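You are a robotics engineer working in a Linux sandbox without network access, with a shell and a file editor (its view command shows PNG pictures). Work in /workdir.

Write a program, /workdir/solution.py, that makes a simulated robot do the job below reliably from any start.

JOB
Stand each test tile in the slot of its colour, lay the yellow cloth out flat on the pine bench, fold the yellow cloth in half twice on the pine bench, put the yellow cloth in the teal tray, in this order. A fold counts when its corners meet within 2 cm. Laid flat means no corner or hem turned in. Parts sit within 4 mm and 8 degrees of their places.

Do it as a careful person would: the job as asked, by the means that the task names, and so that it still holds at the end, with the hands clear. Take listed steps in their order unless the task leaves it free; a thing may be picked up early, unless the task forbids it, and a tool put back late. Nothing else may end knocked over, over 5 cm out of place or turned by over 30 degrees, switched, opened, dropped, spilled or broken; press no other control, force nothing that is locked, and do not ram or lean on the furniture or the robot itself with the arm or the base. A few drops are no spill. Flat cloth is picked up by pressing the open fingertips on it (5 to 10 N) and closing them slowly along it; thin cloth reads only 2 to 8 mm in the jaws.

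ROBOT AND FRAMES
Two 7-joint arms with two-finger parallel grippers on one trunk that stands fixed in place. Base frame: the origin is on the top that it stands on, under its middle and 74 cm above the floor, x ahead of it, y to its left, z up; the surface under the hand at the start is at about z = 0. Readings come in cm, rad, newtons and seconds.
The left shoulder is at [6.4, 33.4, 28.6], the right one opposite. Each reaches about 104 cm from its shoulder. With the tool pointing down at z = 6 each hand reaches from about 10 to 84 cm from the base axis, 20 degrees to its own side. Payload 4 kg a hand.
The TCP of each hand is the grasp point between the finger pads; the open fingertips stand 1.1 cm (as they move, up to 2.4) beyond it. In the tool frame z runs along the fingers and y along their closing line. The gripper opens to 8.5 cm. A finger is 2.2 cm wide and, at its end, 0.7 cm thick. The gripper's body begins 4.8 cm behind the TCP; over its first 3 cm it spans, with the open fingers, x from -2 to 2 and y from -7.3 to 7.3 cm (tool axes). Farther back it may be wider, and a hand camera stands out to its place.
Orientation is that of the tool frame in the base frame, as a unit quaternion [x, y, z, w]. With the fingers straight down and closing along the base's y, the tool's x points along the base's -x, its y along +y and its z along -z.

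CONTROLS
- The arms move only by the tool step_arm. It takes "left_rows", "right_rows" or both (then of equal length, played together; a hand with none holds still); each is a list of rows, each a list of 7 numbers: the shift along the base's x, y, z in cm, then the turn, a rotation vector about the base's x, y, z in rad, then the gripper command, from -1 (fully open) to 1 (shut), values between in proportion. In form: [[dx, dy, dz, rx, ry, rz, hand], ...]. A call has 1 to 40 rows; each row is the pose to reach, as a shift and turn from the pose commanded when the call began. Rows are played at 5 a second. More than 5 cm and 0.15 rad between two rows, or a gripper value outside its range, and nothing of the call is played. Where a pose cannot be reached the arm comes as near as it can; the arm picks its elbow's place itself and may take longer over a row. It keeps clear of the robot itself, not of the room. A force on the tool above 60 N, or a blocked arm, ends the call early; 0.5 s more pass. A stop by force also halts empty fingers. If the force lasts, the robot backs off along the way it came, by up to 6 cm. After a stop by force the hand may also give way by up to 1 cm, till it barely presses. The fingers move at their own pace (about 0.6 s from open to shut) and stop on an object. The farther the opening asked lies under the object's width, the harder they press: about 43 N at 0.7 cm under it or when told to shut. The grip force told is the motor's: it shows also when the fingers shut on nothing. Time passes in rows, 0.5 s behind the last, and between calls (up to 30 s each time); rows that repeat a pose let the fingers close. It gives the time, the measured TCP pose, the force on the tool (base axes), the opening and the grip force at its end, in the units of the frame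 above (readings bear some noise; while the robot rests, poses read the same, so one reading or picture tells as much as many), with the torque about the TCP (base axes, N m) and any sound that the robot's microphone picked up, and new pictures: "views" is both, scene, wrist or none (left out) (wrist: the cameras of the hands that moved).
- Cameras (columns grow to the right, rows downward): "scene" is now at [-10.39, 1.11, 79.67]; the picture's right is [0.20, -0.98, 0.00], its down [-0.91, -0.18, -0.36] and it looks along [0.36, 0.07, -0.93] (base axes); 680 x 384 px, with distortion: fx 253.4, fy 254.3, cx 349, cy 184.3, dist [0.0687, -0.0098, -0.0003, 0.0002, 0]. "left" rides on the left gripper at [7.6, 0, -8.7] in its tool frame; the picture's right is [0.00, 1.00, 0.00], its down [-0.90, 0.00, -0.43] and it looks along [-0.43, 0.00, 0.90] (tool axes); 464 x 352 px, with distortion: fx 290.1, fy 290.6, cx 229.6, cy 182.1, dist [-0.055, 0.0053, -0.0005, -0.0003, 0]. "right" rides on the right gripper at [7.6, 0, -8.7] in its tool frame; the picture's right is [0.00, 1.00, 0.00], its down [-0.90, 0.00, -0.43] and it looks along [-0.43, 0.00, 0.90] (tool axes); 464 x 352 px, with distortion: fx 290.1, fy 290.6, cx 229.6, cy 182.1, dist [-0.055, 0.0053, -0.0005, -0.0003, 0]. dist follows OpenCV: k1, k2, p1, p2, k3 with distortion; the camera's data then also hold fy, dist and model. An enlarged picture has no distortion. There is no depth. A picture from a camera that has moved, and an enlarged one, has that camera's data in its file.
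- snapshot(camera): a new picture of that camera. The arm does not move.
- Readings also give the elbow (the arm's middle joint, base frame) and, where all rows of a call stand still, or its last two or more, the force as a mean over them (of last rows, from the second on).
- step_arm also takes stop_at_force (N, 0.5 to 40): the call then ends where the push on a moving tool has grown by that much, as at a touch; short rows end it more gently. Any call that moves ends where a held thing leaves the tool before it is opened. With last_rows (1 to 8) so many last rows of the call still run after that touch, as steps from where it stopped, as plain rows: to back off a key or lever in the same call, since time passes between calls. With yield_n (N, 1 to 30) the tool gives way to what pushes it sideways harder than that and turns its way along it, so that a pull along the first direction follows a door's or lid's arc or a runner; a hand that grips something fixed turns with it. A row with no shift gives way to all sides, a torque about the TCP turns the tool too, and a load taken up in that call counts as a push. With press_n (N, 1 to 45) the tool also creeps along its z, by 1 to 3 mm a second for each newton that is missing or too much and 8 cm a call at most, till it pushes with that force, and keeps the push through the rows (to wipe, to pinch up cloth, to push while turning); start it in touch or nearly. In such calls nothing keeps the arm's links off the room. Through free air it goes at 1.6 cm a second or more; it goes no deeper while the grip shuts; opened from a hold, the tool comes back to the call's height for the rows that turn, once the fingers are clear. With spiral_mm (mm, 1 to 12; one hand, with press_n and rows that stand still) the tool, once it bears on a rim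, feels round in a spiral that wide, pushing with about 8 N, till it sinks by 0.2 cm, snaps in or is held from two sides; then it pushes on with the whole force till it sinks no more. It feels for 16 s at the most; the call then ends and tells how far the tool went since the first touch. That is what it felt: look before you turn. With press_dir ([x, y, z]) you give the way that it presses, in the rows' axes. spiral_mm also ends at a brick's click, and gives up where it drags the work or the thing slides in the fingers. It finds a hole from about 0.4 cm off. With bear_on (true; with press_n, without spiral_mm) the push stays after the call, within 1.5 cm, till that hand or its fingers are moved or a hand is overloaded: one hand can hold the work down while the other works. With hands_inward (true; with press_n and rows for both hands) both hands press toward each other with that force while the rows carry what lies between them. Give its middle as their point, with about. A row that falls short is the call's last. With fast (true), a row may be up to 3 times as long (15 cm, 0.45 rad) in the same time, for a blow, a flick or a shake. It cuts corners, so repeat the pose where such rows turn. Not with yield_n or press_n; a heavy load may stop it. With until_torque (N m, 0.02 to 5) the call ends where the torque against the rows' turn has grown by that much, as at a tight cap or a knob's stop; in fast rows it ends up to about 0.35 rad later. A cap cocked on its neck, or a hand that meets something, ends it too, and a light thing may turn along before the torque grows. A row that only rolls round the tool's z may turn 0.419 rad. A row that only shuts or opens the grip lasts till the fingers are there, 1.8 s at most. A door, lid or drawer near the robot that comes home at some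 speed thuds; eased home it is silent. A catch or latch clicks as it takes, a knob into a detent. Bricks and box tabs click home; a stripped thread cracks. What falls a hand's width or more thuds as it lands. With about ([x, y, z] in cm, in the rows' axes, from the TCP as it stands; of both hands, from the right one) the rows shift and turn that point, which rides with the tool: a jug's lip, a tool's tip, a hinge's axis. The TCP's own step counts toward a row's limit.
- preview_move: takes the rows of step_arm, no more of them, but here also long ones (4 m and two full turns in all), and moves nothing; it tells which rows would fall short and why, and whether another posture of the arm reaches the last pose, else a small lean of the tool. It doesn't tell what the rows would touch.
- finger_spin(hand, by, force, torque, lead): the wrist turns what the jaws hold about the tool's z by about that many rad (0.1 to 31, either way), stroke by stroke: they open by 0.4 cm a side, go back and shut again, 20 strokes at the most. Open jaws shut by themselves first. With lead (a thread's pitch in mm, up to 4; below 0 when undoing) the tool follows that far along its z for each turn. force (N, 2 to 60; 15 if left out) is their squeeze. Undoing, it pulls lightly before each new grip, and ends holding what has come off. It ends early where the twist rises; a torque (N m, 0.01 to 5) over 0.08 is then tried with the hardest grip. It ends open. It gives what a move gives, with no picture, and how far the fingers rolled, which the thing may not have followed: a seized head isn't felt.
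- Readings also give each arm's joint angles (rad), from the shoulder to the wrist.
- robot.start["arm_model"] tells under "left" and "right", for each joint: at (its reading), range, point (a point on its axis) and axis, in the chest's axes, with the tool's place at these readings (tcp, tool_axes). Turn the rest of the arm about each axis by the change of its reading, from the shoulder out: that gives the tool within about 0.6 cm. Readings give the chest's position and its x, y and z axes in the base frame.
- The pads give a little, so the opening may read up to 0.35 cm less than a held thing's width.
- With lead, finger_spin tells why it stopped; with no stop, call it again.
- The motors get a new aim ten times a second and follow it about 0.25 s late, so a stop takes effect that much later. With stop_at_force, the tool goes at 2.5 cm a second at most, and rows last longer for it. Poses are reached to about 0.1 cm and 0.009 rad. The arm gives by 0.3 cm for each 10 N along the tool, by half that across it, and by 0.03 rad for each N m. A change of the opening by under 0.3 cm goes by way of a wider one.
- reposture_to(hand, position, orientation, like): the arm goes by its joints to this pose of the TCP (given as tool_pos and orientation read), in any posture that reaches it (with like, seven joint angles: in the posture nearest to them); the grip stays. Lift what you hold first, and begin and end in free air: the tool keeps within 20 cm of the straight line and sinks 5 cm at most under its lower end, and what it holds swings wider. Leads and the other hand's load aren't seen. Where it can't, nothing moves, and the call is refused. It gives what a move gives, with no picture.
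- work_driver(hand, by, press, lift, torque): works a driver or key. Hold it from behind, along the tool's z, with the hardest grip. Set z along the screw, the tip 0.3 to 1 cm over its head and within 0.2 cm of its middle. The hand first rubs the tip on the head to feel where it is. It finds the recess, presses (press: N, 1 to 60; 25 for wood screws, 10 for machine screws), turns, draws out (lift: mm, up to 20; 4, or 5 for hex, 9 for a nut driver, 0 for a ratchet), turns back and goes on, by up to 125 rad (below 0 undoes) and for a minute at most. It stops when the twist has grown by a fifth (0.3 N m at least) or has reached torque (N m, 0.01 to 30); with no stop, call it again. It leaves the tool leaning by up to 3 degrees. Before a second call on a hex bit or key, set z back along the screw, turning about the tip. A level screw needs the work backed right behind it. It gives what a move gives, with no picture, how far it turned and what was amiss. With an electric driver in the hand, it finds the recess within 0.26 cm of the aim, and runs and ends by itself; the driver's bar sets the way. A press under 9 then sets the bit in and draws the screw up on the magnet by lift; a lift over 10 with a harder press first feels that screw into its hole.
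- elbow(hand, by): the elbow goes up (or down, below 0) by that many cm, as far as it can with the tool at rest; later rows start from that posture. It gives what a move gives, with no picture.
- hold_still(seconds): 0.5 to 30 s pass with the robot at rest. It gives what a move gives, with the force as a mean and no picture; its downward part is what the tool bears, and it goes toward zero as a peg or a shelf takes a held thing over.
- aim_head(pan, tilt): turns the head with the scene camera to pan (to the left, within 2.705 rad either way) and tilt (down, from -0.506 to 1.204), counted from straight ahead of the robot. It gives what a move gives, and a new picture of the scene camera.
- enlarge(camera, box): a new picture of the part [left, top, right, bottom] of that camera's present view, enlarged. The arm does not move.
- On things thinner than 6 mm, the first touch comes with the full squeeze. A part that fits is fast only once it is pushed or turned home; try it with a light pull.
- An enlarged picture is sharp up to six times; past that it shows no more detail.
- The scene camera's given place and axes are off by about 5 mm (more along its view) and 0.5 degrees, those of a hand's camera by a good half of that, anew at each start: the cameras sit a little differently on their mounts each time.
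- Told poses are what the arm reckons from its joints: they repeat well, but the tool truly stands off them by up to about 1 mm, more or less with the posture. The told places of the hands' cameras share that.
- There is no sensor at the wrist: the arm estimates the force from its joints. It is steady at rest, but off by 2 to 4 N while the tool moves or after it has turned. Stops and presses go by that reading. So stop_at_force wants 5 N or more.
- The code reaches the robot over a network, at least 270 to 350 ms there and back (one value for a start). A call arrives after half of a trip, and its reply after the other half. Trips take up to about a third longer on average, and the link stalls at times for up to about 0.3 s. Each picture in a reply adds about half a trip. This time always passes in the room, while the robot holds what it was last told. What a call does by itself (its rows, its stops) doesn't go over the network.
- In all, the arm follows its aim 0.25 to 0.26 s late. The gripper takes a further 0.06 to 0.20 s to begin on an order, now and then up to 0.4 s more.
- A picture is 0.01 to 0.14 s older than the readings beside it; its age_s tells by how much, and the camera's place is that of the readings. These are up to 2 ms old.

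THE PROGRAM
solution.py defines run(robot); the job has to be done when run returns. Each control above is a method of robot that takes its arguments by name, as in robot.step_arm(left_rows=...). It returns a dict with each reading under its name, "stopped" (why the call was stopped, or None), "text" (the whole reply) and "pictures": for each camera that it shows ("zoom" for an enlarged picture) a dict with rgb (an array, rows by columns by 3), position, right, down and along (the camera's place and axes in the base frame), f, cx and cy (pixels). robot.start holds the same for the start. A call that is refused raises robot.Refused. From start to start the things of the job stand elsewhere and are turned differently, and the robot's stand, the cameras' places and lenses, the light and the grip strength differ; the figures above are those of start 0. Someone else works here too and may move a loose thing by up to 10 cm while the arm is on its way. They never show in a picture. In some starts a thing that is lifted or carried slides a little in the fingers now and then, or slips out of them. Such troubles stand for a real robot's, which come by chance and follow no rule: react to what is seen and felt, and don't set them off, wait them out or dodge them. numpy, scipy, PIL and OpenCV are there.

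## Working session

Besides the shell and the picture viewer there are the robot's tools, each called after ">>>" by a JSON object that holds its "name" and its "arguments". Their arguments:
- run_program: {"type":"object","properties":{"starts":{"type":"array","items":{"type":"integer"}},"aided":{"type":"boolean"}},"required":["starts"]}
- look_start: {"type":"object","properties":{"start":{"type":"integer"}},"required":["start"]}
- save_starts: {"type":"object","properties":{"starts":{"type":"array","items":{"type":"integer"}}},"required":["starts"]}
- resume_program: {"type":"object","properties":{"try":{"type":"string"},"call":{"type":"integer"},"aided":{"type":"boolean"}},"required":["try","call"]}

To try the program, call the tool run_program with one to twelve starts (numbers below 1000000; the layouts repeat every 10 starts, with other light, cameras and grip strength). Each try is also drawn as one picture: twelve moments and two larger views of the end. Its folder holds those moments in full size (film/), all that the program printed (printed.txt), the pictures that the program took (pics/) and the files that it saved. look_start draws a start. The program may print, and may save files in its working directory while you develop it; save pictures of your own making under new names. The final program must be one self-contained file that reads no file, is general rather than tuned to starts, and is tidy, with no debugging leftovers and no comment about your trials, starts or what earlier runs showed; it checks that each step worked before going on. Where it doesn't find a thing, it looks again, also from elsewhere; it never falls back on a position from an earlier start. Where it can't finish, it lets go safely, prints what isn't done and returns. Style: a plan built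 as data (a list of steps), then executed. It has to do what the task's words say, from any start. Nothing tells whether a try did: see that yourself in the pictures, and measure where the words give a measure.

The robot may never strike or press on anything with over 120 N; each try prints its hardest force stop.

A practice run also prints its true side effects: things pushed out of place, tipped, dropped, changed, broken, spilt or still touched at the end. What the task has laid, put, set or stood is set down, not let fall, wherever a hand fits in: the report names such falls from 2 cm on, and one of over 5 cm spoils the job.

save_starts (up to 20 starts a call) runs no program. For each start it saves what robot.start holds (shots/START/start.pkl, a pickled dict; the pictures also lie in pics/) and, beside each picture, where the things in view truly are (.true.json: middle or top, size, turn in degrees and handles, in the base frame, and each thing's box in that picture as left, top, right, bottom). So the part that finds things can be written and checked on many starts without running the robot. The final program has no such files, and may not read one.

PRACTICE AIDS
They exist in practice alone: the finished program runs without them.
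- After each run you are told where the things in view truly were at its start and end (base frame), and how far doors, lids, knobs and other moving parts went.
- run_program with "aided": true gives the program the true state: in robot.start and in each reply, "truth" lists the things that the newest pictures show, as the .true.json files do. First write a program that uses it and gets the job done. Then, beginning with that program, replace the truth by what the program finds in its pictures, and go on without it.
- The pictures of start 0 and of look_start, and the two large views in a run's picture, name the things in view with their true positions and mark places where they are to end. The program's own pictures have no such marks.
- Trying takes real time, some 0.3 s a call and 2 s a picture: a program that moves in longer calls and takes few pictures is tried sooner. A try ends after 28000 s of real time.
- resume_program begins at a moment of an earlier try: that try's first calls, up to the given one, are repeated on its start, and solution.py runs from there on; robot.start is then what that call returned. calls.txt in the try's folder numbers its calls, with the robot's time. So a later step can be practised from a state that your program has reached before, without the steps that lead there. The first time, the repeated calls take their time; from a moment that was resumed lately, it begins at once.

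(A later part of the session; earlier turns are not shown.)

>>> {"name": "run_program", "arguments": {"starts": [0,1,2,3,4,5,6,7,8,9,10,11], "aided": true}}

```text
start 0: the program ran to its end; ended at 507 s after 150 calls; force stops 0; side effects: none; picture: runs/032_start0/film.png
truly, at the start (base frame, cm): curing rest middle [38.8, -63.7, 2.3], turned 99.0 degrees; green test tile middle [38.0, -77.0, 3.9], turned 99.0 degrees; red test tile middle [49.1, -75.3, 3.9], turned 99.0 degrees; cream test tile middle [32.5, -77.9, 3.9], turned 99.0 degrees; blue test tile middle [43.6, -76.2, 3.9], turned 99.0 degrees; yellow cloth middle [23.9, -14.1, 1.7], its own corners [[25.1, -12.3, 1.4], [36.3, -14.5, 0.9], [19.9, -20.1, 0.1], [12.4, -9.5, 0.1]], 28% lying open; pine bench top [17.0, -24.2, 0.0], turned -90.0 degrees; linen tray top [46.9, -17.4, 0.4], turned 89.0 degrees; curing leaflet middle [3.8, -61.2, 13.3], turned 95.0 degrees; teal tray middle [46.9, -17.4, 1.3], turned 89.0 degrees; curing board middle [39.7, -69.7, 0.5], turned 99.0 degrees; blue work shorts middle [40.1, 16.9, 3.4], its own corners (two of the hem, then the upper outer ends) [[44.7, 15.9, 0.1], [43.8, 28.8, 0.1], [33.4, 28.7, 0.6], [30.8, 13.9, 0.2]], the middle of its top edge [38.1, 24.5, 0.1], 18% lying open
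truly, at the end (base frame, cm): curing rest middle [38.8, -63.7, 2.3], turned 99.0 degrees; green test tile middle [38.0, -77.0, 3.9], turned 99.0 degrees; red test tile middle [49.1, -75.3, 3.9], turned 99.0 degrees; cream test tile middle [32.5, -77.9, 3.9], turned 99.0 degrees; blue test tile middle [43.6, -76.2, 3.9], turned 99.0 degrees; yellow cloth middle [37.7, -10.1, 0.4], its own corners [[40.8, -25.2, 0.1], [25.3, -3.1, 0.1], [25.2, -4.3, 0.1], [38.5, -21.8, 0.1]], 48% lying open; pine bench top [17.0, -24.2, 0.0], turned -90.0 degrees; linen tray top [46.9, -43.4, 0.4], turned 89.0 degrees; blue work shorts middle [39.8, 17.4, 3.3], its own corners (two of the hem, then the upper outer ends) [[44.5, 15.8, 0.1], [43.9, 29.2, 0.1], [33.5, 29.4, 0.5], [30.3, 15.6, 0.2]], the middle of its top edge [38.1, 25.0, 0.1], 18% lying open; teal tray middle [46.9, -43.4, 1.3], turned 89.0 degrees

start 1: the program ran to its end; ended at 727 s after 206 calls; force stops 0; side effects: none; picture: runs/032_start1/film.png
truly, at the start (base frame, cm): curing rest middle [37.5, -77.3, 2.3], turned 85.0 degrees; green test tile middle [33.5, -90.0, 3.9], turned 85.0 degrees; red test tile middle [44.6, -91.0, 3.9], turned 85.0 degrees; cream test tile middle [27.9, -89.4, 3.9], turned 85.0 degrees; blue test tile middle [39.1, -90.5, 3.9], turned 85.0 degrees; yellow cloth middle [23.9, -29.1, 1.7], its own corners [[25.1, -27.3, 1.4], [36.3, -29.5, 0.9], [19.9, -35.1, 0.1], [12.4, -24.5, 0.1]], 28% lying open; pine bench top [17.0, -39.2, 0.0], turned -90.0 degrees; linen tray top [46.8, -30.9, 0.4], turned 93.0 degrees; curing leaflet middle [9.1, -81.9, 13.3], turned 91.0 degrees; blue work shorts middle [40.1, 1.9, 3.4], its own corners (two of the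 hem, then the upper outer ends) [[44.7, 0.9, 0.1], [43.8, 13.8, 0.1], [33.4, 13.7, 0.6], [30.8, -1.1, 0.2]], the middle of its top edge [38.1, 9.5, 0.1], 18% lying open; teal tray middle [46.8, -30.9, 1.3], turned 93.0 degrees; curing board middle [36.9, -83.3, 0.5], turned 85.0 degrees
truly, at the end (base frame, cm): curing rest middle [37.5, -77.3, 2.3], turned 85.0 degrees; green test tile middle [33.5, -90.0, 3.9], turned 85.0 degrees; red test tile middle [44.6, -91.0, 3.9], turned 85.0 degrees; cream test tile middle [27.9, -89.4, 3.9], turned 85.0 degrees; blue test tile middle [39.1, -90.5, 3.9], turned 85.0 degrees; yellow cloth middle [39.4, -25.6, 0.3], its own corners [[44.0, -39.3, 0.4], [44.6, -39.1, 0.1], [25.7, -19.6, 0.2], [25.8, -20.0, 0.2]], 49% lying open; pine bench top [17.0, -39.2, 0.0], turned -90.0 degrees; linen tray top [46.6, -57.8, 0.4], turned 93.0 degrees; blue work shorts middle [40.1, 1.9, 3.3], its own corners (two of the hem, then the upper outer ends) [[44.7, 0.9, 0.1], [43.8, 13.8, 0.1], [33.4, 13.7, 0.6], [30.8, -1.1, 0.2]], the middle of its top edge [38.1, 9.5, 0.1], 18% lying open; teal tray middle [46.6, -57.8, 1.3], turned 93.0 degrees

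start 2: the program ran to its end; ended at 301 s after 94 calls; force stops 0; side effects: none; picture: runs/032_start2/film.png
truly, at the start (base frame, cm): curing rest middle [41.4, -61.9, 2.3], turned 82.0 degrees; green test tile middle [36.8, -74.4, 3.9], turned 82.0 degrees; red test tile middle [47.9, -76.0, 3.9], turned 82.0 degrees; cream test tile middle [31.2, -73.6, 3.9], turned 82.0 degrees; blue test tile middle [42.3, -75.2, 3.9], turned 82.0 degrees; yellow cloth middle [23.9, -14.1, 1.7], its own corners [[25.1, -12.3, 1.4], [36.4, -14.5, 0.9], [19.9, -20.1, 0.1], [12.4, -9.5, 0.1]], 28% lying open; pine bench top [17.0, -24.2, 0.0], turned -90.0 degrees; linen tray top [45.5, -18.0, 0.4], turned 90.0 degrees; curing leaflet middle [10.6, -63.7, 13.3], turned 100.0 degrees; teal tray middle [45.5, -18.0, 1.3], turned 90.0 degrees; blue work shorts middle [40.1, 16.9, 3.4], its own corners (two of the hem, then the upper outer ends) [[44.7, 15.9, 0.1], [43.8, 28.8, 0.1], [33.4, 28.7, 0.6], [30.8, 13.9, 0.2]], the middle of its top edge [38.1, 24.5, 0.1], 18% lying open; curing board middle [40.5, -67.9, 0.5], turned 82.0 degrees
truly, at the end (base frame, cm): green test tile middle [36.8, -74.4, 3.9], turned 82.0 degrees; red test tile middle [47.9, -76.0, 3.9], turned 82.0 degrees; cream test tile middle [31.2, -73.6, 3.9], turned 82.0 degrees; blue test tile middle [42.3, -75.2, 3.9], turned 82.0 degrees; yellow cloth middle [48.7, -18.3, 0.9], its own corners [[42.2, -24.6, 0.5], [42.3, -24.1, 0.5], [43.3, -24.3, 0.5], [42.5, -24.8, 0.9]], 25% lying open; pine bench top [17.0, -24.2, 0.0], turned -90.0 degrees; linen tray top [47.5, -18.0, 0.4], turned 90.0 degrees; blue work shorts middle [40.1, 16.9, 3.3], its own corners (two of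 the hem, then the upper outer ends) [[44.7, 15.9, 0.1], [43.8, 28.8, 0.1], [33.4, 28.8, 0.6], [30.8, 13.9, 0.2]], the middle of its top edge [38.1, 24.5, 0.1], 18% lying open; teal tray middle [47.5, -18.0, 1.3], turned 90.0 degrees

start 3: the program ran to its end; ended at 610 s after 181 calls; force stops 0; side effects: none; picture: runs/032_start3/film.png
truly, at the start (base frame, cm): curing rest middle [42.1, -60.9, 2.3], turned 88.0 degrees; green test tile middle [38.8, -73.8, 3.9], turned 88.0 degrees; red test tile middle [50.0, -74.2, 3.9], turned 88.0 degrees; cream test tile middle [33.2, -73.6, 3.9], turned 88.0 degrees; blue test tile middle [44.4, -74.0, 3.9], turned 88.0 degrees; yellow cloth middle [23.9, -14.1, 1.7], its own corners [[25.1, -12.3, 1.4], [36.3, -14.5, 0.9], [19.9, -20.1, 0.1], [12.4, -9.5, 0.1]], 28% lying open; pine bench top [17.0, -24.2, 0.0], turned -90.0 degrees; linen tray top [47.2, -14.5, 0.4], turned 89.0 degrees; curing leaflet middle [8.7, -62.9, 13.3], turned 109.0 degrees; curing board middle [41.9, -66.9, 0.5], turned 88.0 degrees; teal tray middle [47.2, -14.5, 1.3], turned 89.0 degrees; blue work shorts middle [40.1, 16.9, 3.4], its own corners (two of the hem, then the upper outer ends) [[44.7, 15.9, 0.1], [43.8, 28.8, 0.1], [33.4, 28.7, 0.6], [30.8, 13.9, 0.2]], the middle of its top edge [38.1, 24.5, 0.1], 18% lying open
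truly, at the end (base frame, cm): green test tile middle [38.8, -73.8, 3.9], turned 88.0 degrees; red test tile middle [50.0, -74.2, 3.9], turned 88.0 degrees; cream test tile middle [33.2, -73.6, 3.9], turned 88.0 degrees; blue test tile middle [44.4, -74.0, 3.9], turned 88.0 degrees; yellow cloth middle [50.1, -14.5, 0.9], its own corners [[43.2, -21.5, 0.5], [45.2, -20.8, 0.5], [43.9, -20.5, 0.5], [45.1, -22.2, 0.5]], 27% lying open; pine bench top [17.0, -24.2, 0.0], turned -90.0 degrees; linen tray top [48.7, -14.1, 0.4], turned 90.0 degrees; blue work shorts middle [40.1, 16.9, 3.3], its own corners (two of the hem, then the upper outer ends) [[44.7, 15.9, 0.1], [43.8, 28.8, 0.1], [33.4, 28.7, 0.6], [30.8, 13.9, 0.2]], the middle of its top edge [38.1, 24.5, 0.1], 18% lying open; teal tray middle [48.7, -14.1, 1.3], turned 90.0 degrees

start 4: the program ran to its end; ended at 795 s after 238 calls; force stops 0; side effects: none; picture: runs/032_start4/film.png
truly, at the start (base frame, cm): curing rest middle [37.9, -75.8, 2.3], turned 92.0 degrees; green test tile middle [35.6, -88.8, 3.9], turned 92.0 degrees; red test tile middle [46.8, -88.4, 3.9], turned 92.0 degrees; cream test tile middle [30.0, -89.1, 3.9], turned 92.0 degrees; blue test tile middle [41.2, -88.6, 3.9], turned 92.0 degrees; yellow cloth middle [23.9, -29.1, 1.7], its own corners [[25.1, -27.3, 1.4], [36.3, -29.6, 1.0], [19.9, -35.1, 0.1], [12.4, -24.5, 0.1]], 28% lying open; pine bench top [17.0, -39.2, 0.0], turned -90.0 degrees; linen tray top [45.7, -33.0, 0.4], turned 88.0 degrees; curing leaflet middle [5.8, -74.9, 13.3], turned 104.0 degrees; blue work shorts middle [40.1, 1.9, 3.4], its own corners (two of the hem, then the upper outer ends) [[44.7, 0.9, 0.1], [43.8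, 13.8, 0.1], [33.4, 13.7, 0.6], [30.8, -1.1, 0.2]], the middle of its top edge [38.1, 9.5, 0.1], 18% lying open; curing board middle [38.1, -81.7, 0.5], turned 92.0 degrees
truly, at the end (base frame, cm): curing rest middle [37.9, -75.8, 2.3], turned 92.0 degrees; green test tile middle [35.6, -88.8, 3.9], turned 92.0 degrees; cream test tile middle [30.0, -89.1, 3.9], turned 92.0 degrees; yellow cloth middle [49.7, -33.1, 0.8], its own corners [[42.9, -39.5, 0.5], [44.0, -39.8, 1.9], [43.5, -38.9, 0.5], [46.1, -35.7, 0.7]], 27% lying open; pine bench top [17.0, -39.2, 0.0], turned -90.0 degrees; linen tray top [48.0, -32.8, 0.4], turned 87.0 degrees; blue work shorts middle [40.1, 1.9, 3.3], its own corners (two of the hem, then the upper outer ends) [[44.7, 0.9, 0.1], [43.8, 13.8, 0.1], [33.4, 13.7, 0.6], [30.8, -1.1, 0.2]], the middle of its top edge [38.1, 9.5, 0.1], 18% lying open; folded blue shorts middle [33.9, 44.5, 2.4], turned 91.0 degrees; folded blue shorts middle [34.7, 44.8, 0.8], turned 89.0 degrees; teal tray middle [48.0, -32.8, 1.3], turned 87.0 degrees

start 5: the program ran to its end; ended at 449 s after 131 calls; force stops 1, the hardest at 60 N; side effects: none; picture: runs/032_start5/film.png
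truly, at the start (base frame, cm): curing rest middle [42.7, -63.4, 2.3], turned 60.0 degrees; green test tile middle [33.7, -73.3, 3.9], turned 60.0 degrees; red test tile middle [43.4, -78.9, 3.9], turned 60.0 degrees; cream test tile middle [28.9, -70.4, 3.9], turned 60.0 degrees; blue test tile middle [38.6, -76.1, 3.9], turned 60.0 degrees; yellow cloth middle [23.9, -14.1, 1.7], its own corners [[25.1, -12.3, 1.4], [36.4, -14.5, 0.9], [19.9, -20.1, 0.1], [12.4, -9.5, 0.1]], 28% lying open; pine bench top [17.0, -24.2, 0.0], turned -90.0 degrees; linen tray top [45.5, -18.0, 0.4], turned 90.0 degrees; curing leaflet middle [9.7, -67.9, 13.3], turned 94.0 degrees; curing board middle [39.7, -68.6, 0.5], turned 60.0 degrees; teal tray middle [45.5, -18.0, 1.3], turned 90.0 degrees; blue work shorts middle [40.1, 16.9, 3.4], its own corners (two of the hem, then the upper outer ends) [[44.7, 15.9, 0.1], [43.8, 28.8, 0.1], [33.4, 28.7, 0.6], [30.8, 13.9, 0.2]], the middle of its top edge [38.1, 24.5, 0.1], 18% lying open
truly, at the end (base frame, cm): green test tile middle [33.7, -73.3, 3.9], turned 60.0 degrees; red test tile middle [43.4, -78.9, 3.9], turned 60.0 degrees; cream test tile middle [28.9, -70.4, 3.9], turned 60.0 degrees; blue test tile middle [38.6, -76.1, 3.9], turned 60.0 degrees; yellow cloth middle [49.3, -17.5, 0.8], its own corners [[42.7, -22.3, 0.5], [44.5, -26.0, 0.5], [43.1, -25.1, 0.8], [42.6, -22.1, 0.6]], 29% lying open; pine bench top [17.0, -24.2, 0.0], turned -90.0 degrees; linen tray top [48.2, -17.8, 0.4], turned 90.0 degrees; blue work shorts middle [40.2, 16.9, 3.3], its own corners (two of the hem, then the upper outer ends) [[44.7, 15.9, 0.1], [43.8, 28.8, 0.1], [33.4, 28.7, 0.6], [30.8, 13.9, 0.2]], the middle of its top edge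 [38.1, 24.5, 0.1], 18% lying open; teal tray middle [48.2, -17.8, 1.3], turned 90.0 degrees

start 6: the program ran to its end; ended at 519 s after 143 calls; force stops 0; side effects: none; picture: runs/032_start6/film.png
truly, at the start (base frame, cm): curing rest middle [41.9, -60.8, 2.3], turned 88.0 degrees; green test tile middle [38.6, -73.7, 3.9], turned 88.0 degrees; red test tile middle [49.8, -74.1, 3.9], turned 88.0 degrees; cream test tile middle [33.0, -73.5, 3.9], turned 88.0 degrees; blue test tile middle [44.2, -73.9, 3.9], turned 88.0 degrees; yellow cloth middle [23.9, -14.1, 1.7], its own corners [[25.1, -12.3, 1.4], [36.3, -14.5, 0.9], [19.9, -20.1, 0.1], [12.4, -9.5, 0.1]], 28% lying open; pine bench top [17.0, -24.2, 0.0], turned -90.0 degrees; linen tray top [45.5, -18.0, 0.4], turned 90.0 degrees; curing leaflet middle [13.5, -63.6, 13.3], turned 87.0 degrees; teal tray middle [45.5, -18.0, 1.3], turned 90.0 degrees; curing board middle [41.7, -66.8, 0.5], turned 88.0 degrees; blue work shorts middle [40.1, 16.9, 3.4], its own corners (two of the hem, then the upper outer ends) [[44.7, 15.9, 0.1], [43.8, 28.8, 0.1], [33.4, 28.7, 0.6], [30.8, 13.9, 0.2]], the middle of its top edge [38.1, 24.5, 0.1], 18% lying open
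truly, at the end (base frame, cm): curing rest middle [41.9, -60.8, 2.3], turned 88.0 degrees; green test tile middle [38.6, -73.7, 3.9], turned 88.0 degrees; cream test tile middle [33.0, -73.5, 3.9], turned 88.0 degrees; yellow cloth middle [48.7, -18.6, 0.7], its own corners [[44.6, -26.7, 0.5], [43.1, -25.3, 0.5], [42.5, -25.5, 0.6], [42.6, -25.4, 1.2]], 27% lying open; pine bench top [17.0, -24.2, 0.0], turned -90.0 degrees; linen tray top [47.6, -18.1, 0.4], turned 93.0 degrees; blue work shorts middle [40.1, 16.9, 3.3], its own corners (two of the hem, then the upper outer ends) [[44.7, 15.9, 0.1], [43.8, 28.8, 0.1], [33.4, 28.7, 0.6], [30.8, 13.9, 0.2]], the middle of its top edge [38.1, 24.5, 0.1], 18% lying open; teal tray middle [47.6, -18.1, 1.3], turned 93.0 degrees

start 7: the program ran to its end; ended at 689 s after 209 calls; force stops 1, the hardest at 60 N; side effects: none; picture: runs/032_start7/film.png
truly, at the start (base frame, cm): curing rest middle [39.8, -63.8, 2.3], turned 96.0 degrees; green test tile middle [38.4, -77.0, 3.9], turned 96.0 degrees; red test tile middle [49.5, -75.8, 3.9], turned 96.0 degrees; cream test tile middle [32.8, -77.6, 3.9], turned 96.0 degrees; blue test tile middle [43.9, -76.4, 3.9], turned 96.0 degrees; yellow cloth middle [23.9, -14.1, 1.7], its own corners [[25.1, -12.3, 1.4], [36.3, -14.5, 0.9], [19.9, -20.1, 0.1], [12.4, -9.5, 0.1]], 28% lying open; pine bench top [17.0, -24.2, 0.0], turned -90.0 degrees; linen tray top [46.8, -17.4, 0.4], turned 92.0 degrees; curing leaflet middle [7.5, -63.2, 13.3], turned 80.0 degrees; teal tray middle [46.8, -17.4, 1.3], turned 92.0 degrees; blue work shorts middle [40.1, 16.9, 3.4], its own corners (two of the hem, then the upper outer ends) [[44.7, 15.9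, 0.1], [43.8, 28.8, 0.1], [33.4, 28.7, 0.6], [30.8, 13.9, 0.2]], the middle of its top edge [38.1, 24.5, 0.1], 18% lying open; curing board middle [40.4, -69.7, 0.5], turned 96.0 degrees
truly, at the end (base frame, cm): curing rest middle [39.8, -63.8, 2.3], turned 96.0 degrees; green test tile middle [38.4, -77.0, 3.9], turned 96.0 degrees; red test tile middle [49.5, -75.8, 3.9], turned 96.0 degrees; cream test tile middle [32.8, -77.6, 3.9], turned 96.0 degrees; blue test tile middle [43.9, -76.4, 3.9], turned 96.0 degrees; yellow cloth middle [48.2, -16.1, 0.7], its own corners [[41.3, -22.2, 1.4], [41.0, -21.8, 0.5], [42.7, -22.9, 0.5], [42.4, -22.7, 1.1]], 27% lying open; pine bench top [17.0, -24.2, 0.0], turned -90.0 degrees; linen tray top [47.8, -16.4, 0.4], turned 95.0 degrees; blue work shorts middle [40.1, 16.9, 3.4], its own corners (two of the hem, then the upper outer ends) [[44.7, 15.9, 0.1], [43.8, 28.8, 0.1], [33.4, 28.7, 0.6], [30.8, 13.9, 0.2]], the middle of its top edge [38.1, 24.5, 0.1], 18% lying open; teal tray middle [47.8, -16.4, 1.3], turned 95.0 degrees

start 8: the program ran to its end; ended at 523 s after 159 calls; force stops 0; side effects: none; picture: runs/032_start8/film.png
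truly, at the start (base frame, cm): curing rest middle [38.5, -77.0, 2.3], turned 88.0 degrees; green test tile middle [35.4, -90.0, 3.9], turned 88.0 degrees; red test tile middle [46.5, -90.3, 3.9], turned 88.0 degrees; cream test tile middle [29.8, -89.8, 3.9], turned 88.0 degrees; blue test tile middle [40.9, -90.1, 3.9], turned 88.0 degrees; yellow cloth middle [23.9, -29.1, 1.7], its own corners [[25.1, -27.3, 1.4], [36.5, -29.5, 0.9], [19.9, -35.1, 0.1], [12.4, -24.5, 0.1]], 28% lying open; pine bench top [17.0, -39.2, 0.0], turned -90.0 degrees; linen tray top [45.9, -34.2, 0.4], turned 93.0 degrees; curing leaflet middle [3.4, -68.5, 13.3], turned 105.0 degrees; blue work shorts middle [40.1, 1.9, 3.4], its own corners (two of the hem, then the upper outer ends) [[44.7, 0.9, 0.1], [43.8, 13.8, 0.1], [33.4, 13.7, 0.6], [30.8, -1.1, 0.2]], the middle of its top edge [38.1, 9.5, 0.1], 18% lying open; teal tray middle [45.9, -34.2, 1.3], turned 93.0 degrees; curing board middle [38.3, -83.0, 0.5], turned 88.0 degrees
truly, at the end (base frame, cm): curing rest middle [38.5, -77.0, 2.3], turned 88.0 degrees; green test tile middle [35.4, -90.0, 3.9], turned 88.0 degrees; cream test tile middle [29.8, -89.8, 3.9], turned 88.0 degrees; yellow cloth middle [49.5, -34.5, 0.8], its own corners [[44.8, -42.9, 0.5], [43.8, -41.5, 1.3], [43.2, -40.5, 0.9], [44.2, -40.8, 1.0]], 27% lying open; pine bench top [17.0, -39.2, 0.0], turned -90.0 degrees; linen tray top [47.5, -34.7, 0.4], turned 96.0 degrees; blue work shorts middle [40.1, 1.9, 3.4], its own corners (two of the hem, then the upper outer ends) [[44.7, 0.9, 0.1], [43.8, 13.8, 0.1], [33.4, 13.7, 0.6], [30.8, -1.1, 0.2]], the middle of its top edge [38.1, 9.5, 0.1], 18% lying open; folded blue shorts middle [33.9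, 44.5, 2.4], turned 91.0 degrees; folded blue shorts middle [34.7, 44.8, 0.8], turned 89.0 degrees; teal tray middle [47.5, -34.7, 1.3], turned 96.0 degrees

start 9: the program ran to its end; ended at 361 s after 105 calls; force stops 0; side effects: none; picture: runs/032_start9/film.png
truly, at the start (base frame, cm): curing rest middle [38.6, -63.2, 2.3], turned 84.0 degrees; green test tile middle [34.3, -75.8, 3.9], turned 84.0 degrees; red test tile middle [45.5, -77.1, 3.9], turned 84.0 degrees; cream test tile middle [28.8, -75.2, 3.9], turned 84.0 degrees; blue test tile middle [39.9, -76.4, 3.9], turned 84.0 degrees; yellow cloth middle [23.9, -14.1, 1.7], its own corners [[25.1, -12.3, 1.4], [36.3, -14.5, 0.9], [19.9, -20.1, 0.1], [12.4, -9.5, 0.1]], 28% lying open; pine bench top [17.0, -24.2, 0.0], turned -90.0 degrees; linen tray top [46.8, -18.6, 0.4], turned 92.0 degrees; curing leaflet middle [1.5, -63.5, 13.3], turned 71.0 degrees; teal tray middle [46.8, -18.6, 1.3], turned 92.0 degrees; curing board middle [37.9, -69.2, 0.5], turned 84.0 degrees; blue work shorts middle [40.1, 16.9, 3.4], its own corners (two of the hem, then the upper outer ends) [[44.7, 15.9, 0.1], [43.8, 28.8, 0.1], [33.4, 28.7, 0.6], [30.8, 13.9, 0.2]], the middle of its top edge [38.1, 24.5, 0.1], 18% lying open
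truly, at the end (base frame, cm): green test tile middle [34.3, -75.8, 3.9], turned 84.0 degrees; red test tile middle [45.5, -77.1, 3.9], turned 84.0 degrees; cream test tile middle [28.8, -75.2, 3.9], turned 84.0 degrees; blue test tile middle [39.9, -76.4, 3.9], turned 84.0 degrees; yellow cloth middle [50.9, -17.0, 0.9], its own corners [[44.5, -21.5, 0.6], [44.3, -23.5, 0.5], [45.1, -24.9, 1.0], [44.2, -22.2, 0.5]], 27% lying open; pine bench top [17.0, -24.2, 0.0], turned -90.0 degrees; linen tray top [48.5, -17.4, 0.4], turned 93.0 degrees; blue work shorts middle [40.1, 16.9, 3.4], its own corners (two of the hem, then the upper outer ends) [[44.7, 15.9, 0.1], [43.8, 28.8, 0.1], [33.4, 28.7, 0.6], [30.8, 13.9, 0.2]], the middle of its top edge [38.1, 24.5, 0.1], 18% lying open; teal tray middle [48.5, -17.4, 1.3], turned 93.0 degrees

start 10: the program ran to its end; ended at 428 s after 119 calls; force stops 0; side effects: none; picture: runs/032_start10/film.png
truly, at the start (base frame, cm): curing rest middle [38.8, -63.7, 2.3], turned 99.0 degrees; green test tile middle [38.0, -77.0, 3.9], turned 99.0 degrees; red test tile middle [49.1, -75.3, 3.9], turned 99.0 degrees; cream test tile middle [32.5, -77.9, 3.9], turned 99.0 degrees; blue test tile middle [43.6, -76.2, 3.9], turned 99.0 degrees; yellow cloth middle [23.9, -14.1, 1.7], its own corners [[25.1, -12.3, 1.4], [36.3, -14.5, 0.9], [19.9, -20.1, 0.1], [12.4, -9.5, 0.1]], 28% lying open; pine bench top [17.0, -24.2, 0.0], turned -90.0 degrees; linen tray top [46.9, -17.4, 0.4], turned 89.0 degrees; curing leaflet middle [3.8, -61.2, 13.3], turned 95.0 degrees; blue work shorts middle [40.1, 16.9, 3.4], its own corners (two of the hem, then the upper outer ends) [[44.7, 15.9, 0.1], [43.8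, 28.8, 0.1], [33.4, 28.7, 0.6], [30.8, 13.9, 0.2]], the middle of its top edge [38.1, 24.5, 0.1], 18% lying open; teal tray middle [46.9, -17.4, 1.3], turned 89.0 degrees; curing board middle [39.7, -69.7, 0.5], turned 99.0 degrees
truly, at the end (base frame, cm): green test tile middle [38.0, -77.0, 3.9], turned 99.0 degrees; cream test tile middle [32.5, -77.9, 3.9], turned 99.0 degrees; yellow cloth middle [41.6, -12.8, 0.4], its own corners [[47.4, -26.5, 0.1], [46.4, -25.7, 0.2], [28.0, -8.9, 0.2], [28.7, -9.2, 0.1]], 48% lying open; pine bench top [17.0, -24.2, 0.0], turned -90.0 degrees; linen tray top [47.0, -43.5, 0.4], turned 88.0 degrees; blue work shorts middle [40.1, 16.9, 3.4], its own corners (two of the hem, then the upper outer ends) [[44.7, 15.9, 0.1], [43.8, 28.8, 0.1], [33.4, 28.7, 0.6], [30.8, 13.9, 0.2]], the middle of its top edge [38.1, 24.5, 0.1], 18% lying open; teal tray middle [47.0, -43.5, 1.3], turned 88.0 degrees

start 11: the program ran to its end; ended at 351 s after 105 calls; force stops 0; side effects: none; picture: runs/032_start11/film.png
truly, at the start (base frame, cm): curing rest middle [37.5, -77.3, 2.3], turned 85.0 degrees; green test tile middle [33.5, -90.0, 3.9], turned 85.0 degrees; red test tile middle [44.6, -91.0, 3.9], turned 85.0 degrees; cream test tile middle [27.9, -89.4, 3.9], turned 85.0 degrees; blue test tile middle [39.1, -90.5, 3.9], turned 85.0 degrees; yellow cloth middle [23.9, -29.1, 1.7], its own corners [[25.1, -27.3, 1.4], [36.3, -29.5, 0.9], [19.9, -35.1, 0.1], [12.4, -24.5, 0.1]], 28% lying open; pine bench top [17.0, -39.2, 0.0], turned -90.0 degrees; linen tray top [46.8, -30.9, 0.4], turned 93.0 degrees; curing leaflet middle [9.1, -81.9, 13.3], turned 91.0 degrees; blue work shorts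 middle [40.1, 1.9, 3.4], its own corners (two of the hem, then the upper outer ends) [[44.7, 0.9, 0.1], [43.8, 13.8, 0.1], [33.4, 13.7, 0.6], [30.8, -1.1, 0.2]], the middle of its top edge [38.1, 9.5, 0.1], 18% lying open; curing board middle [36.9, -83.3, 0.5], turned 85.0 degrees; teal tray middle [46.8, -30.9, 1.3], turned 93.0 degrees
truly, at the end (base frame, cm): curing rest middle [37.5, -77.3, 2.3], turned 85.0 degrees; green test tile middle [33.5, -90.0, 3.9], turned 85.0 degrees; cream test tile middle [27.9, -89.4, 3.9], turned 85.0 degrees; blue test tile middle [39.1, -90.5, 3.9], turned 85.0 degrees; yellow cloth middle [49.8, -29.7, 0.9], its own corners [[43.3, -35.1, 0.5], [43.4, -35.8, 0.6], [44.1, -37.5, 0.6], [43.6, -35.6, 0.5]], 27% lying open; pine bench top [17.0, -39.2, 0.0], turned -90.0 degrees; linen tray top [47.4, -30.1, 0.4], turned 94.0 degrees; blue work shorts middle [40.1, 1.9, 3.3], its own corners (two of the hem, then the upper outer ends) [[44.7, 0.9, 0.1], [43.8, 13.8, 0.1], [33.4, 13.7, 0.6], [30.8, -1.1, 0.2]], the middle of its top edge [38.1, 9.5, 0.1], 18% lying open; folded blue shorts middle [33.9, 44.5, 2.4], turned 91.0 degrees; folded blue shorts middle [34.7, 44.8, 0.8], turned 89.0 degrees; teal tray middle [47.4, -30.1, 1.3], turned 94.0 degrees
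```

```bash
cd /workdir; for n in 0 1 2 3 4 5 6 7 8 9 10 11; do echo "-- $n"; grep -h "^RES\|^REFUSED" runs/032_start$n/log.txt | sed 's/, /,/g' | cut -c4-135; done; grep -c POST runs/032_start*/log.txt | tr '\n' ' '; grep -h "STOP" runs/032_start*/log.txt | grep -v "force on the tool changed" | sed 's/\[\[.*\]\]//; s/, /,/g' | cut -c1-260
```

```text
-- 0
 flat 12 298.2 open 0.97 sides [27.3,26.7,27.0,26.1] diag 38.6 37.1 z [0.1,0.1,0.1,0.1]
 fold1 open 0.51 sides [27.4,0.3,26.9,1.3] diag 27.5 26.8 z [0.1,0.3,0.2,0.1]
 cloth: Askew('the fingers do not get hold of the cloth')
-- 1
 flat 19 506.2 open 0.98 sides [22.4,23.1,27.2,26.7] diag 38.3 31.3 z [0.3,0.1,0.4,0.1]
 fold1 open 0.51 sides [1.0,27.5,0.7,27.2] diag 27.3 27.3 z [0.5,0.1,0.1,0.2]
 cloth: Askew('the fingers do not get hold of the cloth')
-- 2
 flat 7 168.6 open 0.97 sides [27.6,27.3,26.2,26.4] diag 37.6 38.4 z [0.1,0.1,0.2,0.3]
 fold1 open 0.51 sides [27.4,0.8,26.4,0.6] diag 26.7 27.1 z [0.1,0.1,0.2,0.4]
 fold2 3.0 9 spread 2.3 [[-0.8,0.1,0.1],[-0.4,0.4,0.1],[1.4,-0.4,0.1],[-0.2,-0.2,0.5]]
 stow 0.9 8 spread 1.1 [[-0.4,-0.2,0.5],[-0.3,0.3,0.5],[0.7,0.1,0.5],[-0.1,-0.4,0.9]]
-- 3
 flat 14 375.9 open 1.00 sides [26.9,27.3,27.2,27.2] diag 38.3 38.6 z [0.1,0.5,0.2,0.1]
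 fold1 open 0.51 sides [27.6,0.8,27.3,0.4] diag 27.3 27.6 z [0.1,0.1,0.5,0.1]
 fold2 2.4 9 spread 2.7 [[-1.6,-0.2,0.1],[0.9,0.7,0.1],[0.2,0.7,0.1],[0.5,-1.4,0.1]]
 stow 1.6 8 spread 2.1 [[-1.1,-0.2,0.5],[0.9,0.4,0.5],[-0.5,0.8,0.5],[0.8,-0.9,0.5]]
-- 4
 flat 19 615.3 open 0.95 sides [27.1,24.1,26.0,25.6] diag 36.1 36.7 z [0.6,1.1,0.1,0.1]
 fold1 open 0.50 sides [1.5,26.3,4.2,24.8] diag 26.8 24.3 z [0.1,1.2,0.1,0.9]
 fold2 2.4 13 spread 5.3 [[-1.4,-1.1,0.1],[-0.3,-1.5,1.3],[-0.2,-0.5,0.1],[1.8,3.1,0.3]]
 stow 1.6 8 spread 5.0 [[-1.2,-1.0,0.5],[-0.1,-1.3,1.9],[-0.6,-0.4,0.5],[2.0,2.8,0.7]]
-- 5
 flat 10 271.1 open 0.99 sides [27.3,26.2,26.9,27.3] diag 38.1 38.0 z [0.1,0.8,0.3,0.8]
 fold1 open 0.53 sides [2.6,26.4,1.0,27.6] diag 27.6 26.5 z [0.3,0.7,0.4,0.1]
 fold2 3.0 9 spread 5.7 [[-0.8,1.7,0.1],[2.5,-2.6,0.1],[-0.6,-1.1,0.1],[-1.0,1.9,0.1]]
 stow 1.6 8 spread 4.3 [[-0.5,1.6,0.5],[1.3,-2.1,0.5],[-0.1,-1.2,0.8],[-0.6,1.8,0.6]]
-- 6
 flat 9 230.2 open 0.98 sides [27.2,27.4,27.2,27.0] diag 39.1 37.8 z [0.1,0.3,0.1,0.4]
 fold1 open 0.51 sides [27.0,1.1,27.6,0.9] diag 27.9 26.6 z [0.1,0.5,0.1,0.1]
 fold2 2.4 9 spread 1.3 [[-0.2,-0.3,0.4],[0.9,0.0,0.1],[-0.2,0.1,0.1],[-0.4,0.2,0.4]]
 stow 0.9 8 spread 2.5 [[1.4,-1.0,0.5],[-0.1,0.4,0.5],[-0.7,0.2,0.6],[-0.6,0.3,1.2]]
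-- 7
 flat 18 553.4 open 0.98 sides [27.2,27.5,26.7,26.8] diag 38.6 37.9 z [0.1,0.1,0.1,0.4]
 fold1 open 0.51 sides [27.1,0.9,27.3,0.6] diag 27.6 26.8 z [0.7,0.1,0.1,0.7]
 fold2 2.4 13 spread 1.9 [[-0.6,-0.1,0.8],[-0.6,0.8,0.1],[0.9,-0.4,0.1],[0.3,-0.5,0.7]]
 stow 0.9 8 spread 2.0 [[-0.6,0.2,1.4],[-0.9,0.6,0.5],[0.9,-0.5,0.5],[0.5,-0.3,1.1]]
-- 8
 flat 14 384.1 open 1.00 sides [27.0,27.1,27.5,27.4] diag 39.1 38.0 z [0.1,1.2,0.1,0.2]
 fold1 open 0.52 sides [0.7,27.7,0.7,27.6] diag 27.9 27.4 z [0.4,0.1,0.1,0.2]
 fold2 3.0 9 spread 2.1 [[1.1,-0.6,0.1],[-0.3,0.6,0.3],[-0.8,0.1,0.4],[0.1,-0.1,0.5]]
 stow 0.9 8 spread 2.9 [[0.8,-1.5,0.5],[-0.2,-0.1,1.3],[-0.8,0.9,0.9],[0.2,0.6,1.0]]
 cloth: Askew('the cloth does not lie within the tray')
-- 9
 flat 8 223.4 open 0.97 sides [27.2,27.4,25.6,26.3] diag 38.0 37.3 z [0.1,0.1,0.5,0.9]
 fold1 open 0.51 sides [0.8,27.4,1.2,27.0] diag 27.3 27.1 z [0.2,0.2,0.9,0.1]
 fold2 2.4 9 spread 2.4 [[0.7,1.0,0.2],[0.4,-0.6,0.1],[-0.6,-0.9,0.8],[-0.5,0.4,0.1]]
 stow 1.6 8 spread 3.5 [[-0.0,1.5,0.6],[-0.2,-0.5,0.5],[0.6,-1.9,1.0],[-0.3,0.8,0.5]]
 cloth: Askew('the cloth does not lie within the tray')
-- 10
 flat 9 218.8 open 0.99 sides [27.4,27.6,27.1,26.9] diag 38.9 38.2 z [0.1,0.1,0.1,1.1]
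 fold1 open 0.52 sides [0.6,27.7,0.8,27.3] diag 27.8 27.2 z [0.1,0.1,0.1,0.1]
 cloth: Askew('the fingers do not get hold of the cloth')
-- 11
 flat 7 204.3 open 0.98 sides [27.1,27.6,26.4,27.0] diag 38.0 38.4 z [0.4,0.2,0.1,0.1]
 fold1 open 0.50 sides [27.2,0.5,26.8,0.8] diag 27.0 27.0 z [0.1,0.1,0.2,0.2]
 fold2 3.0 9 spread 2.1 [[-0.1,0.9,0.1],[-0.7,0.5,0.2],[0.0,-1.2,0.4],[0.7,-0.2,0.1]]
 stow 1.6 8 spread 2.5 [[-0.3,0.9,0.5],[-0.2,0.2,0.6],[0.5,-1.5,0.6],[0.0,0.4,0.5]]
 cloth: Askew('the cloth does not lie within the tray')
runs/032_start0/log.txt:18 runs/032_start1/log.txt:24 runs/032_start10/log.txt:6 runs/032_start11/log.txt:10 runs/032_start2/log.txt:6 runs/032_start3/log.txt:8 runs/032_start4/log.txt:23 runs/032_start5/log.txt:13 runs/032_start6/log.txt:14 runs/032_start7/log.txt:21 runs/032_start8/log.txt:17 runs/032_start9/log.txt:5 #50 145.4 take/pinch l[29.54,-7.58,1.56,1.69,-0.0,-0.0] g0.00 F-1 r[40.11,-18.33,1.91,2.26,-0.0,-0.0] g0.19 F6  STOP stopped in row 5 (left hand): the held thing left the tool; the commanded pose is now the measured one
#53 156.6 unpinch/let_go l[29.78,-7.85,3.96,1.69,-0.01,0.02] g5.47 F1 r[40.18,-18.22,4.13,2.26,-0.01,-0.0] g5.47 F5  STOP stopped in row 6 (left hand): the held thing left the tool; the commanded pose is now the measured one
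#118 369.5 unpinch/let_go l[43.34,-7.28,2.87,4.0,0.22,0.27] g6.43 F-1 r[37.54,-13.7,3.24,0.85,-0.0,-0.0] g6.55 F1  STOP stopped in row 6 (left hand): the held thing left the tool; the commanded pose is now the measured one
#126 418.1 unpinch/let_go l[43.27,-7.79,3.13,3.96,0.22,0.27] g6.43 F-0 r[37.2,-13.94,3.31,0.83,-0.0,0.0] g6.53 F2  STOP stopped in row 6 (left hand): the held thing left the tool; the commanded pose is now the measured one
#134 445.0 unpinch/let_go l[43.49,-7.98,3.99,3.96,0.22,0.26] g6.48 F1 r[37.14,-14.18,4.01,0.81,-0.0,0.01] g6.48 F2  STOP stopped in row 6 (left hand): the held thing left the tool; the commanded pose is now the measured one
#142 474.3 unpinch/let_go l[42.62,-8.46,3.84,3.85,0.25,0.24] g6.43 F3 r[35.98,-13.8,3.87,0.71,0.0,-0.0] g6.43 F3  STOP stopped in row 6 (left hand): the held thing left the tool; the commanded pose is now the measured one
#150 507.0 unpinch/let_go l[42.24,-8.44,2.27,3.85,0.25,0.23] g6.48 F5 r[35.51,-13.74,2.39,0.71,-0.01,-0.01] g6.55 F3  STOP stopped in row 6 (left hand): the held thing left the tool; the commanded pose is now the measured one
#174 589.4 unpinch/let_go l[43.64,-22.38,3.67,4.0,0.22,0.28] g6.52 F4 r[37.65,-28.68,2.71,0.86,-0.0,0.0] g6.52 F-0  STOP stopped in row 6 (right hand): the held thing left the tool; the commanded pose is now the measured one
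#182 620.8 unpinch/let_go l[43.69,-21.64,2.95,4.0,0.22,0.28] g6.52 F3 r[37.67,-28.36,2.88,0.85,-0.0,0.0] g6.48 F1  STOP stopped in row 6 (left hand): the held thing left the tool; the commanded pose is now the measured one
#190 651.4 unpinch/let_go l[43.22,-21.88,3.88,3.97,0.23,0.27] g6.44 F2 r[37.27,-28.26,3.87,0.83,-0.0,-0.0] g6.52 F1  STOP stopped in row 6 (left hand): the held thing left the tool; the commanded pose is now the measured one
#99 348.0 take/pinch l[44.71,-6.93,0.41,4.01,0.21,0.28] g1.44 F1 r[37.97,-14.18,0.21,0.86,-0.01,-0.0] g1.20 F2  STOP stopped in row 13 (left hand): the held thing left the tool; the commanded pose is now the measured one
#107 370.3 take/pinch l[45.04,-7.15,0.33,4.0,0.23,0.26] g2.72 F1 r[38.59,-14.71,0.15,0.85,-0.0,-0.0] g2.95 F0  STOP stopped in row 10 (left hand): the held thing left the tool; the commanded pose is now the measured one
#65 188.2 take/pinch l[31.71,-4.39,1.68,3.03,0.0,0.0] g0.00 F-1 r[30.34,-18.93,1.97,3.01,-0.01,-0.0] g0.20 F-0  STOP stopped in row 5 (left hand): the held thing left the tool; the commanded pose is now the measured one
#77 264.2 unpinch/let_go l[49.03,-23.58,1.79,1.38,0.03,0.14] g5.52 F-5 r[33.18,-24.76,3.93,1.87,-0.05,0.15] g5.52 F1  STOP stopped in row 6 (left hand): the held thing left the tool; the commanded pose is now the measured one
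#212 697.4 unpinch/let_go l[42.86,-21.27,1.75,4.01,0.23,0.26] g6.52 F-6 r[37.58,-28.07,2.96,0.87,-0.0,-0.0] g6.52 F1  STOP stopped in row 6 (left hand): the held thing left the tool; the commanded pose is now the measured one
#49 153.7 take/hover l[21.84,-2.83,15.77,3.59,0.2,0.05] g4.03 F0 r[34.57,-4.52,22.28,2.37,0.01,-0.06] g4.44 F2  STOP stopped in row 20 (left hand): the force on the tool passed its limit at 60 N (the readings are from after the stop) (hand on the other arm); t
#104 353.0 unpinch/let_go l[43.97,-5.39,3.06,4.04,0.21,0.29] g6.44 F4 r[38.66,-11.57,2.96,0.9,-0.01,-0.01] g6.53 F2  STOP stopped in row 6 (right hand): the held thing left the tool; the commanded pose is now the measured one
#93 314.1 unpinch/let_go l[43.59,-6.6,4.05,4.01,0.22,0.28] g6.53 F4 r[37.68,-13.15,4.06,0.88,-0.01,-0.01] g6.53 F-4  STOP stopped in row 6 (left hand): the held thing left the tool; the commanded pose is now the measured one
#101 355.4 unpinch/let_go l[44.01,-6.58,3.87,4.0,0.22,0.27] g6.55 F4 r[37.65,-13.29,2.99,0.85,-0.0,-0.0] g6.53 F-2  STOP stopped in row 6 (right hand): the held thing left the tool; the commanded pose is now the measured one
#117 425.6 unpinch/let_go l[43.41,-6.7,3.42,4.03,0.21,0.28] g6.53 F4 r[37.56,-13.44,2.93,0.88,-0.0,-0.0] g6.43 F-3  STOP stopped in row 6 (right hand): the held thing left the tool; the commanded pose is now the measured one
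#64 186.6 lay_by_hold/carry l[18.27,-5.03,31.83,0.17,0.44,-0.0] g0.16 F-2 r[18.76,-22.27,31.84,1.55,0.42,-0.0] g0.00 F3  STOP stopped in row 15 (right hand): the held thing left the tool; the commanded pose is now the measured one
#85 247.5 take/pinch l[33.71,-13.64,1.65,3.61,0.0,0.0] g0.20 F-1 r[40.24,-28.18,1.95,3.6,-0.0,-0.0] g0.00 F-0  STOP stopped in row 5 (right hand): the held thing left the tool; the commanded pose is now the measured one
#93 271.6 take/pinch l[32.43,-13.33,1.54,3.57,0.01,0.0] g4.00 F-0 r[39.27,-30.92,1.75,3.51,0.0,0.0] g4.04 F2  STOP stopped in row 4 (right hand): the force on the tool passed its limit at 60 N (the readings are from after the stop); the commanded pose is now t
#103 334.0 unpinch/let_go l[32.72,-13.55,2.36,3.54,-0.01,0.01] g5.52 F1 r[39.28,-31.13,2.88,3.52,0.0,0.0] g5.48 F1  STOP stopped in row 6 (left hand): the held thing left the tool; the commanded pose is now the measured one
#149 478.0 unpinch/let_go l[24.44,-7.62,3.78,4.45,-0.01,0.01] g5.76 F3 r[21.73,-19.72,4.04,3.07,0.29,-0.03] g5.52 F1  STOP stopped in row 6 (left hand): the held thing left the tool; the commanded pose is now the measured one
```

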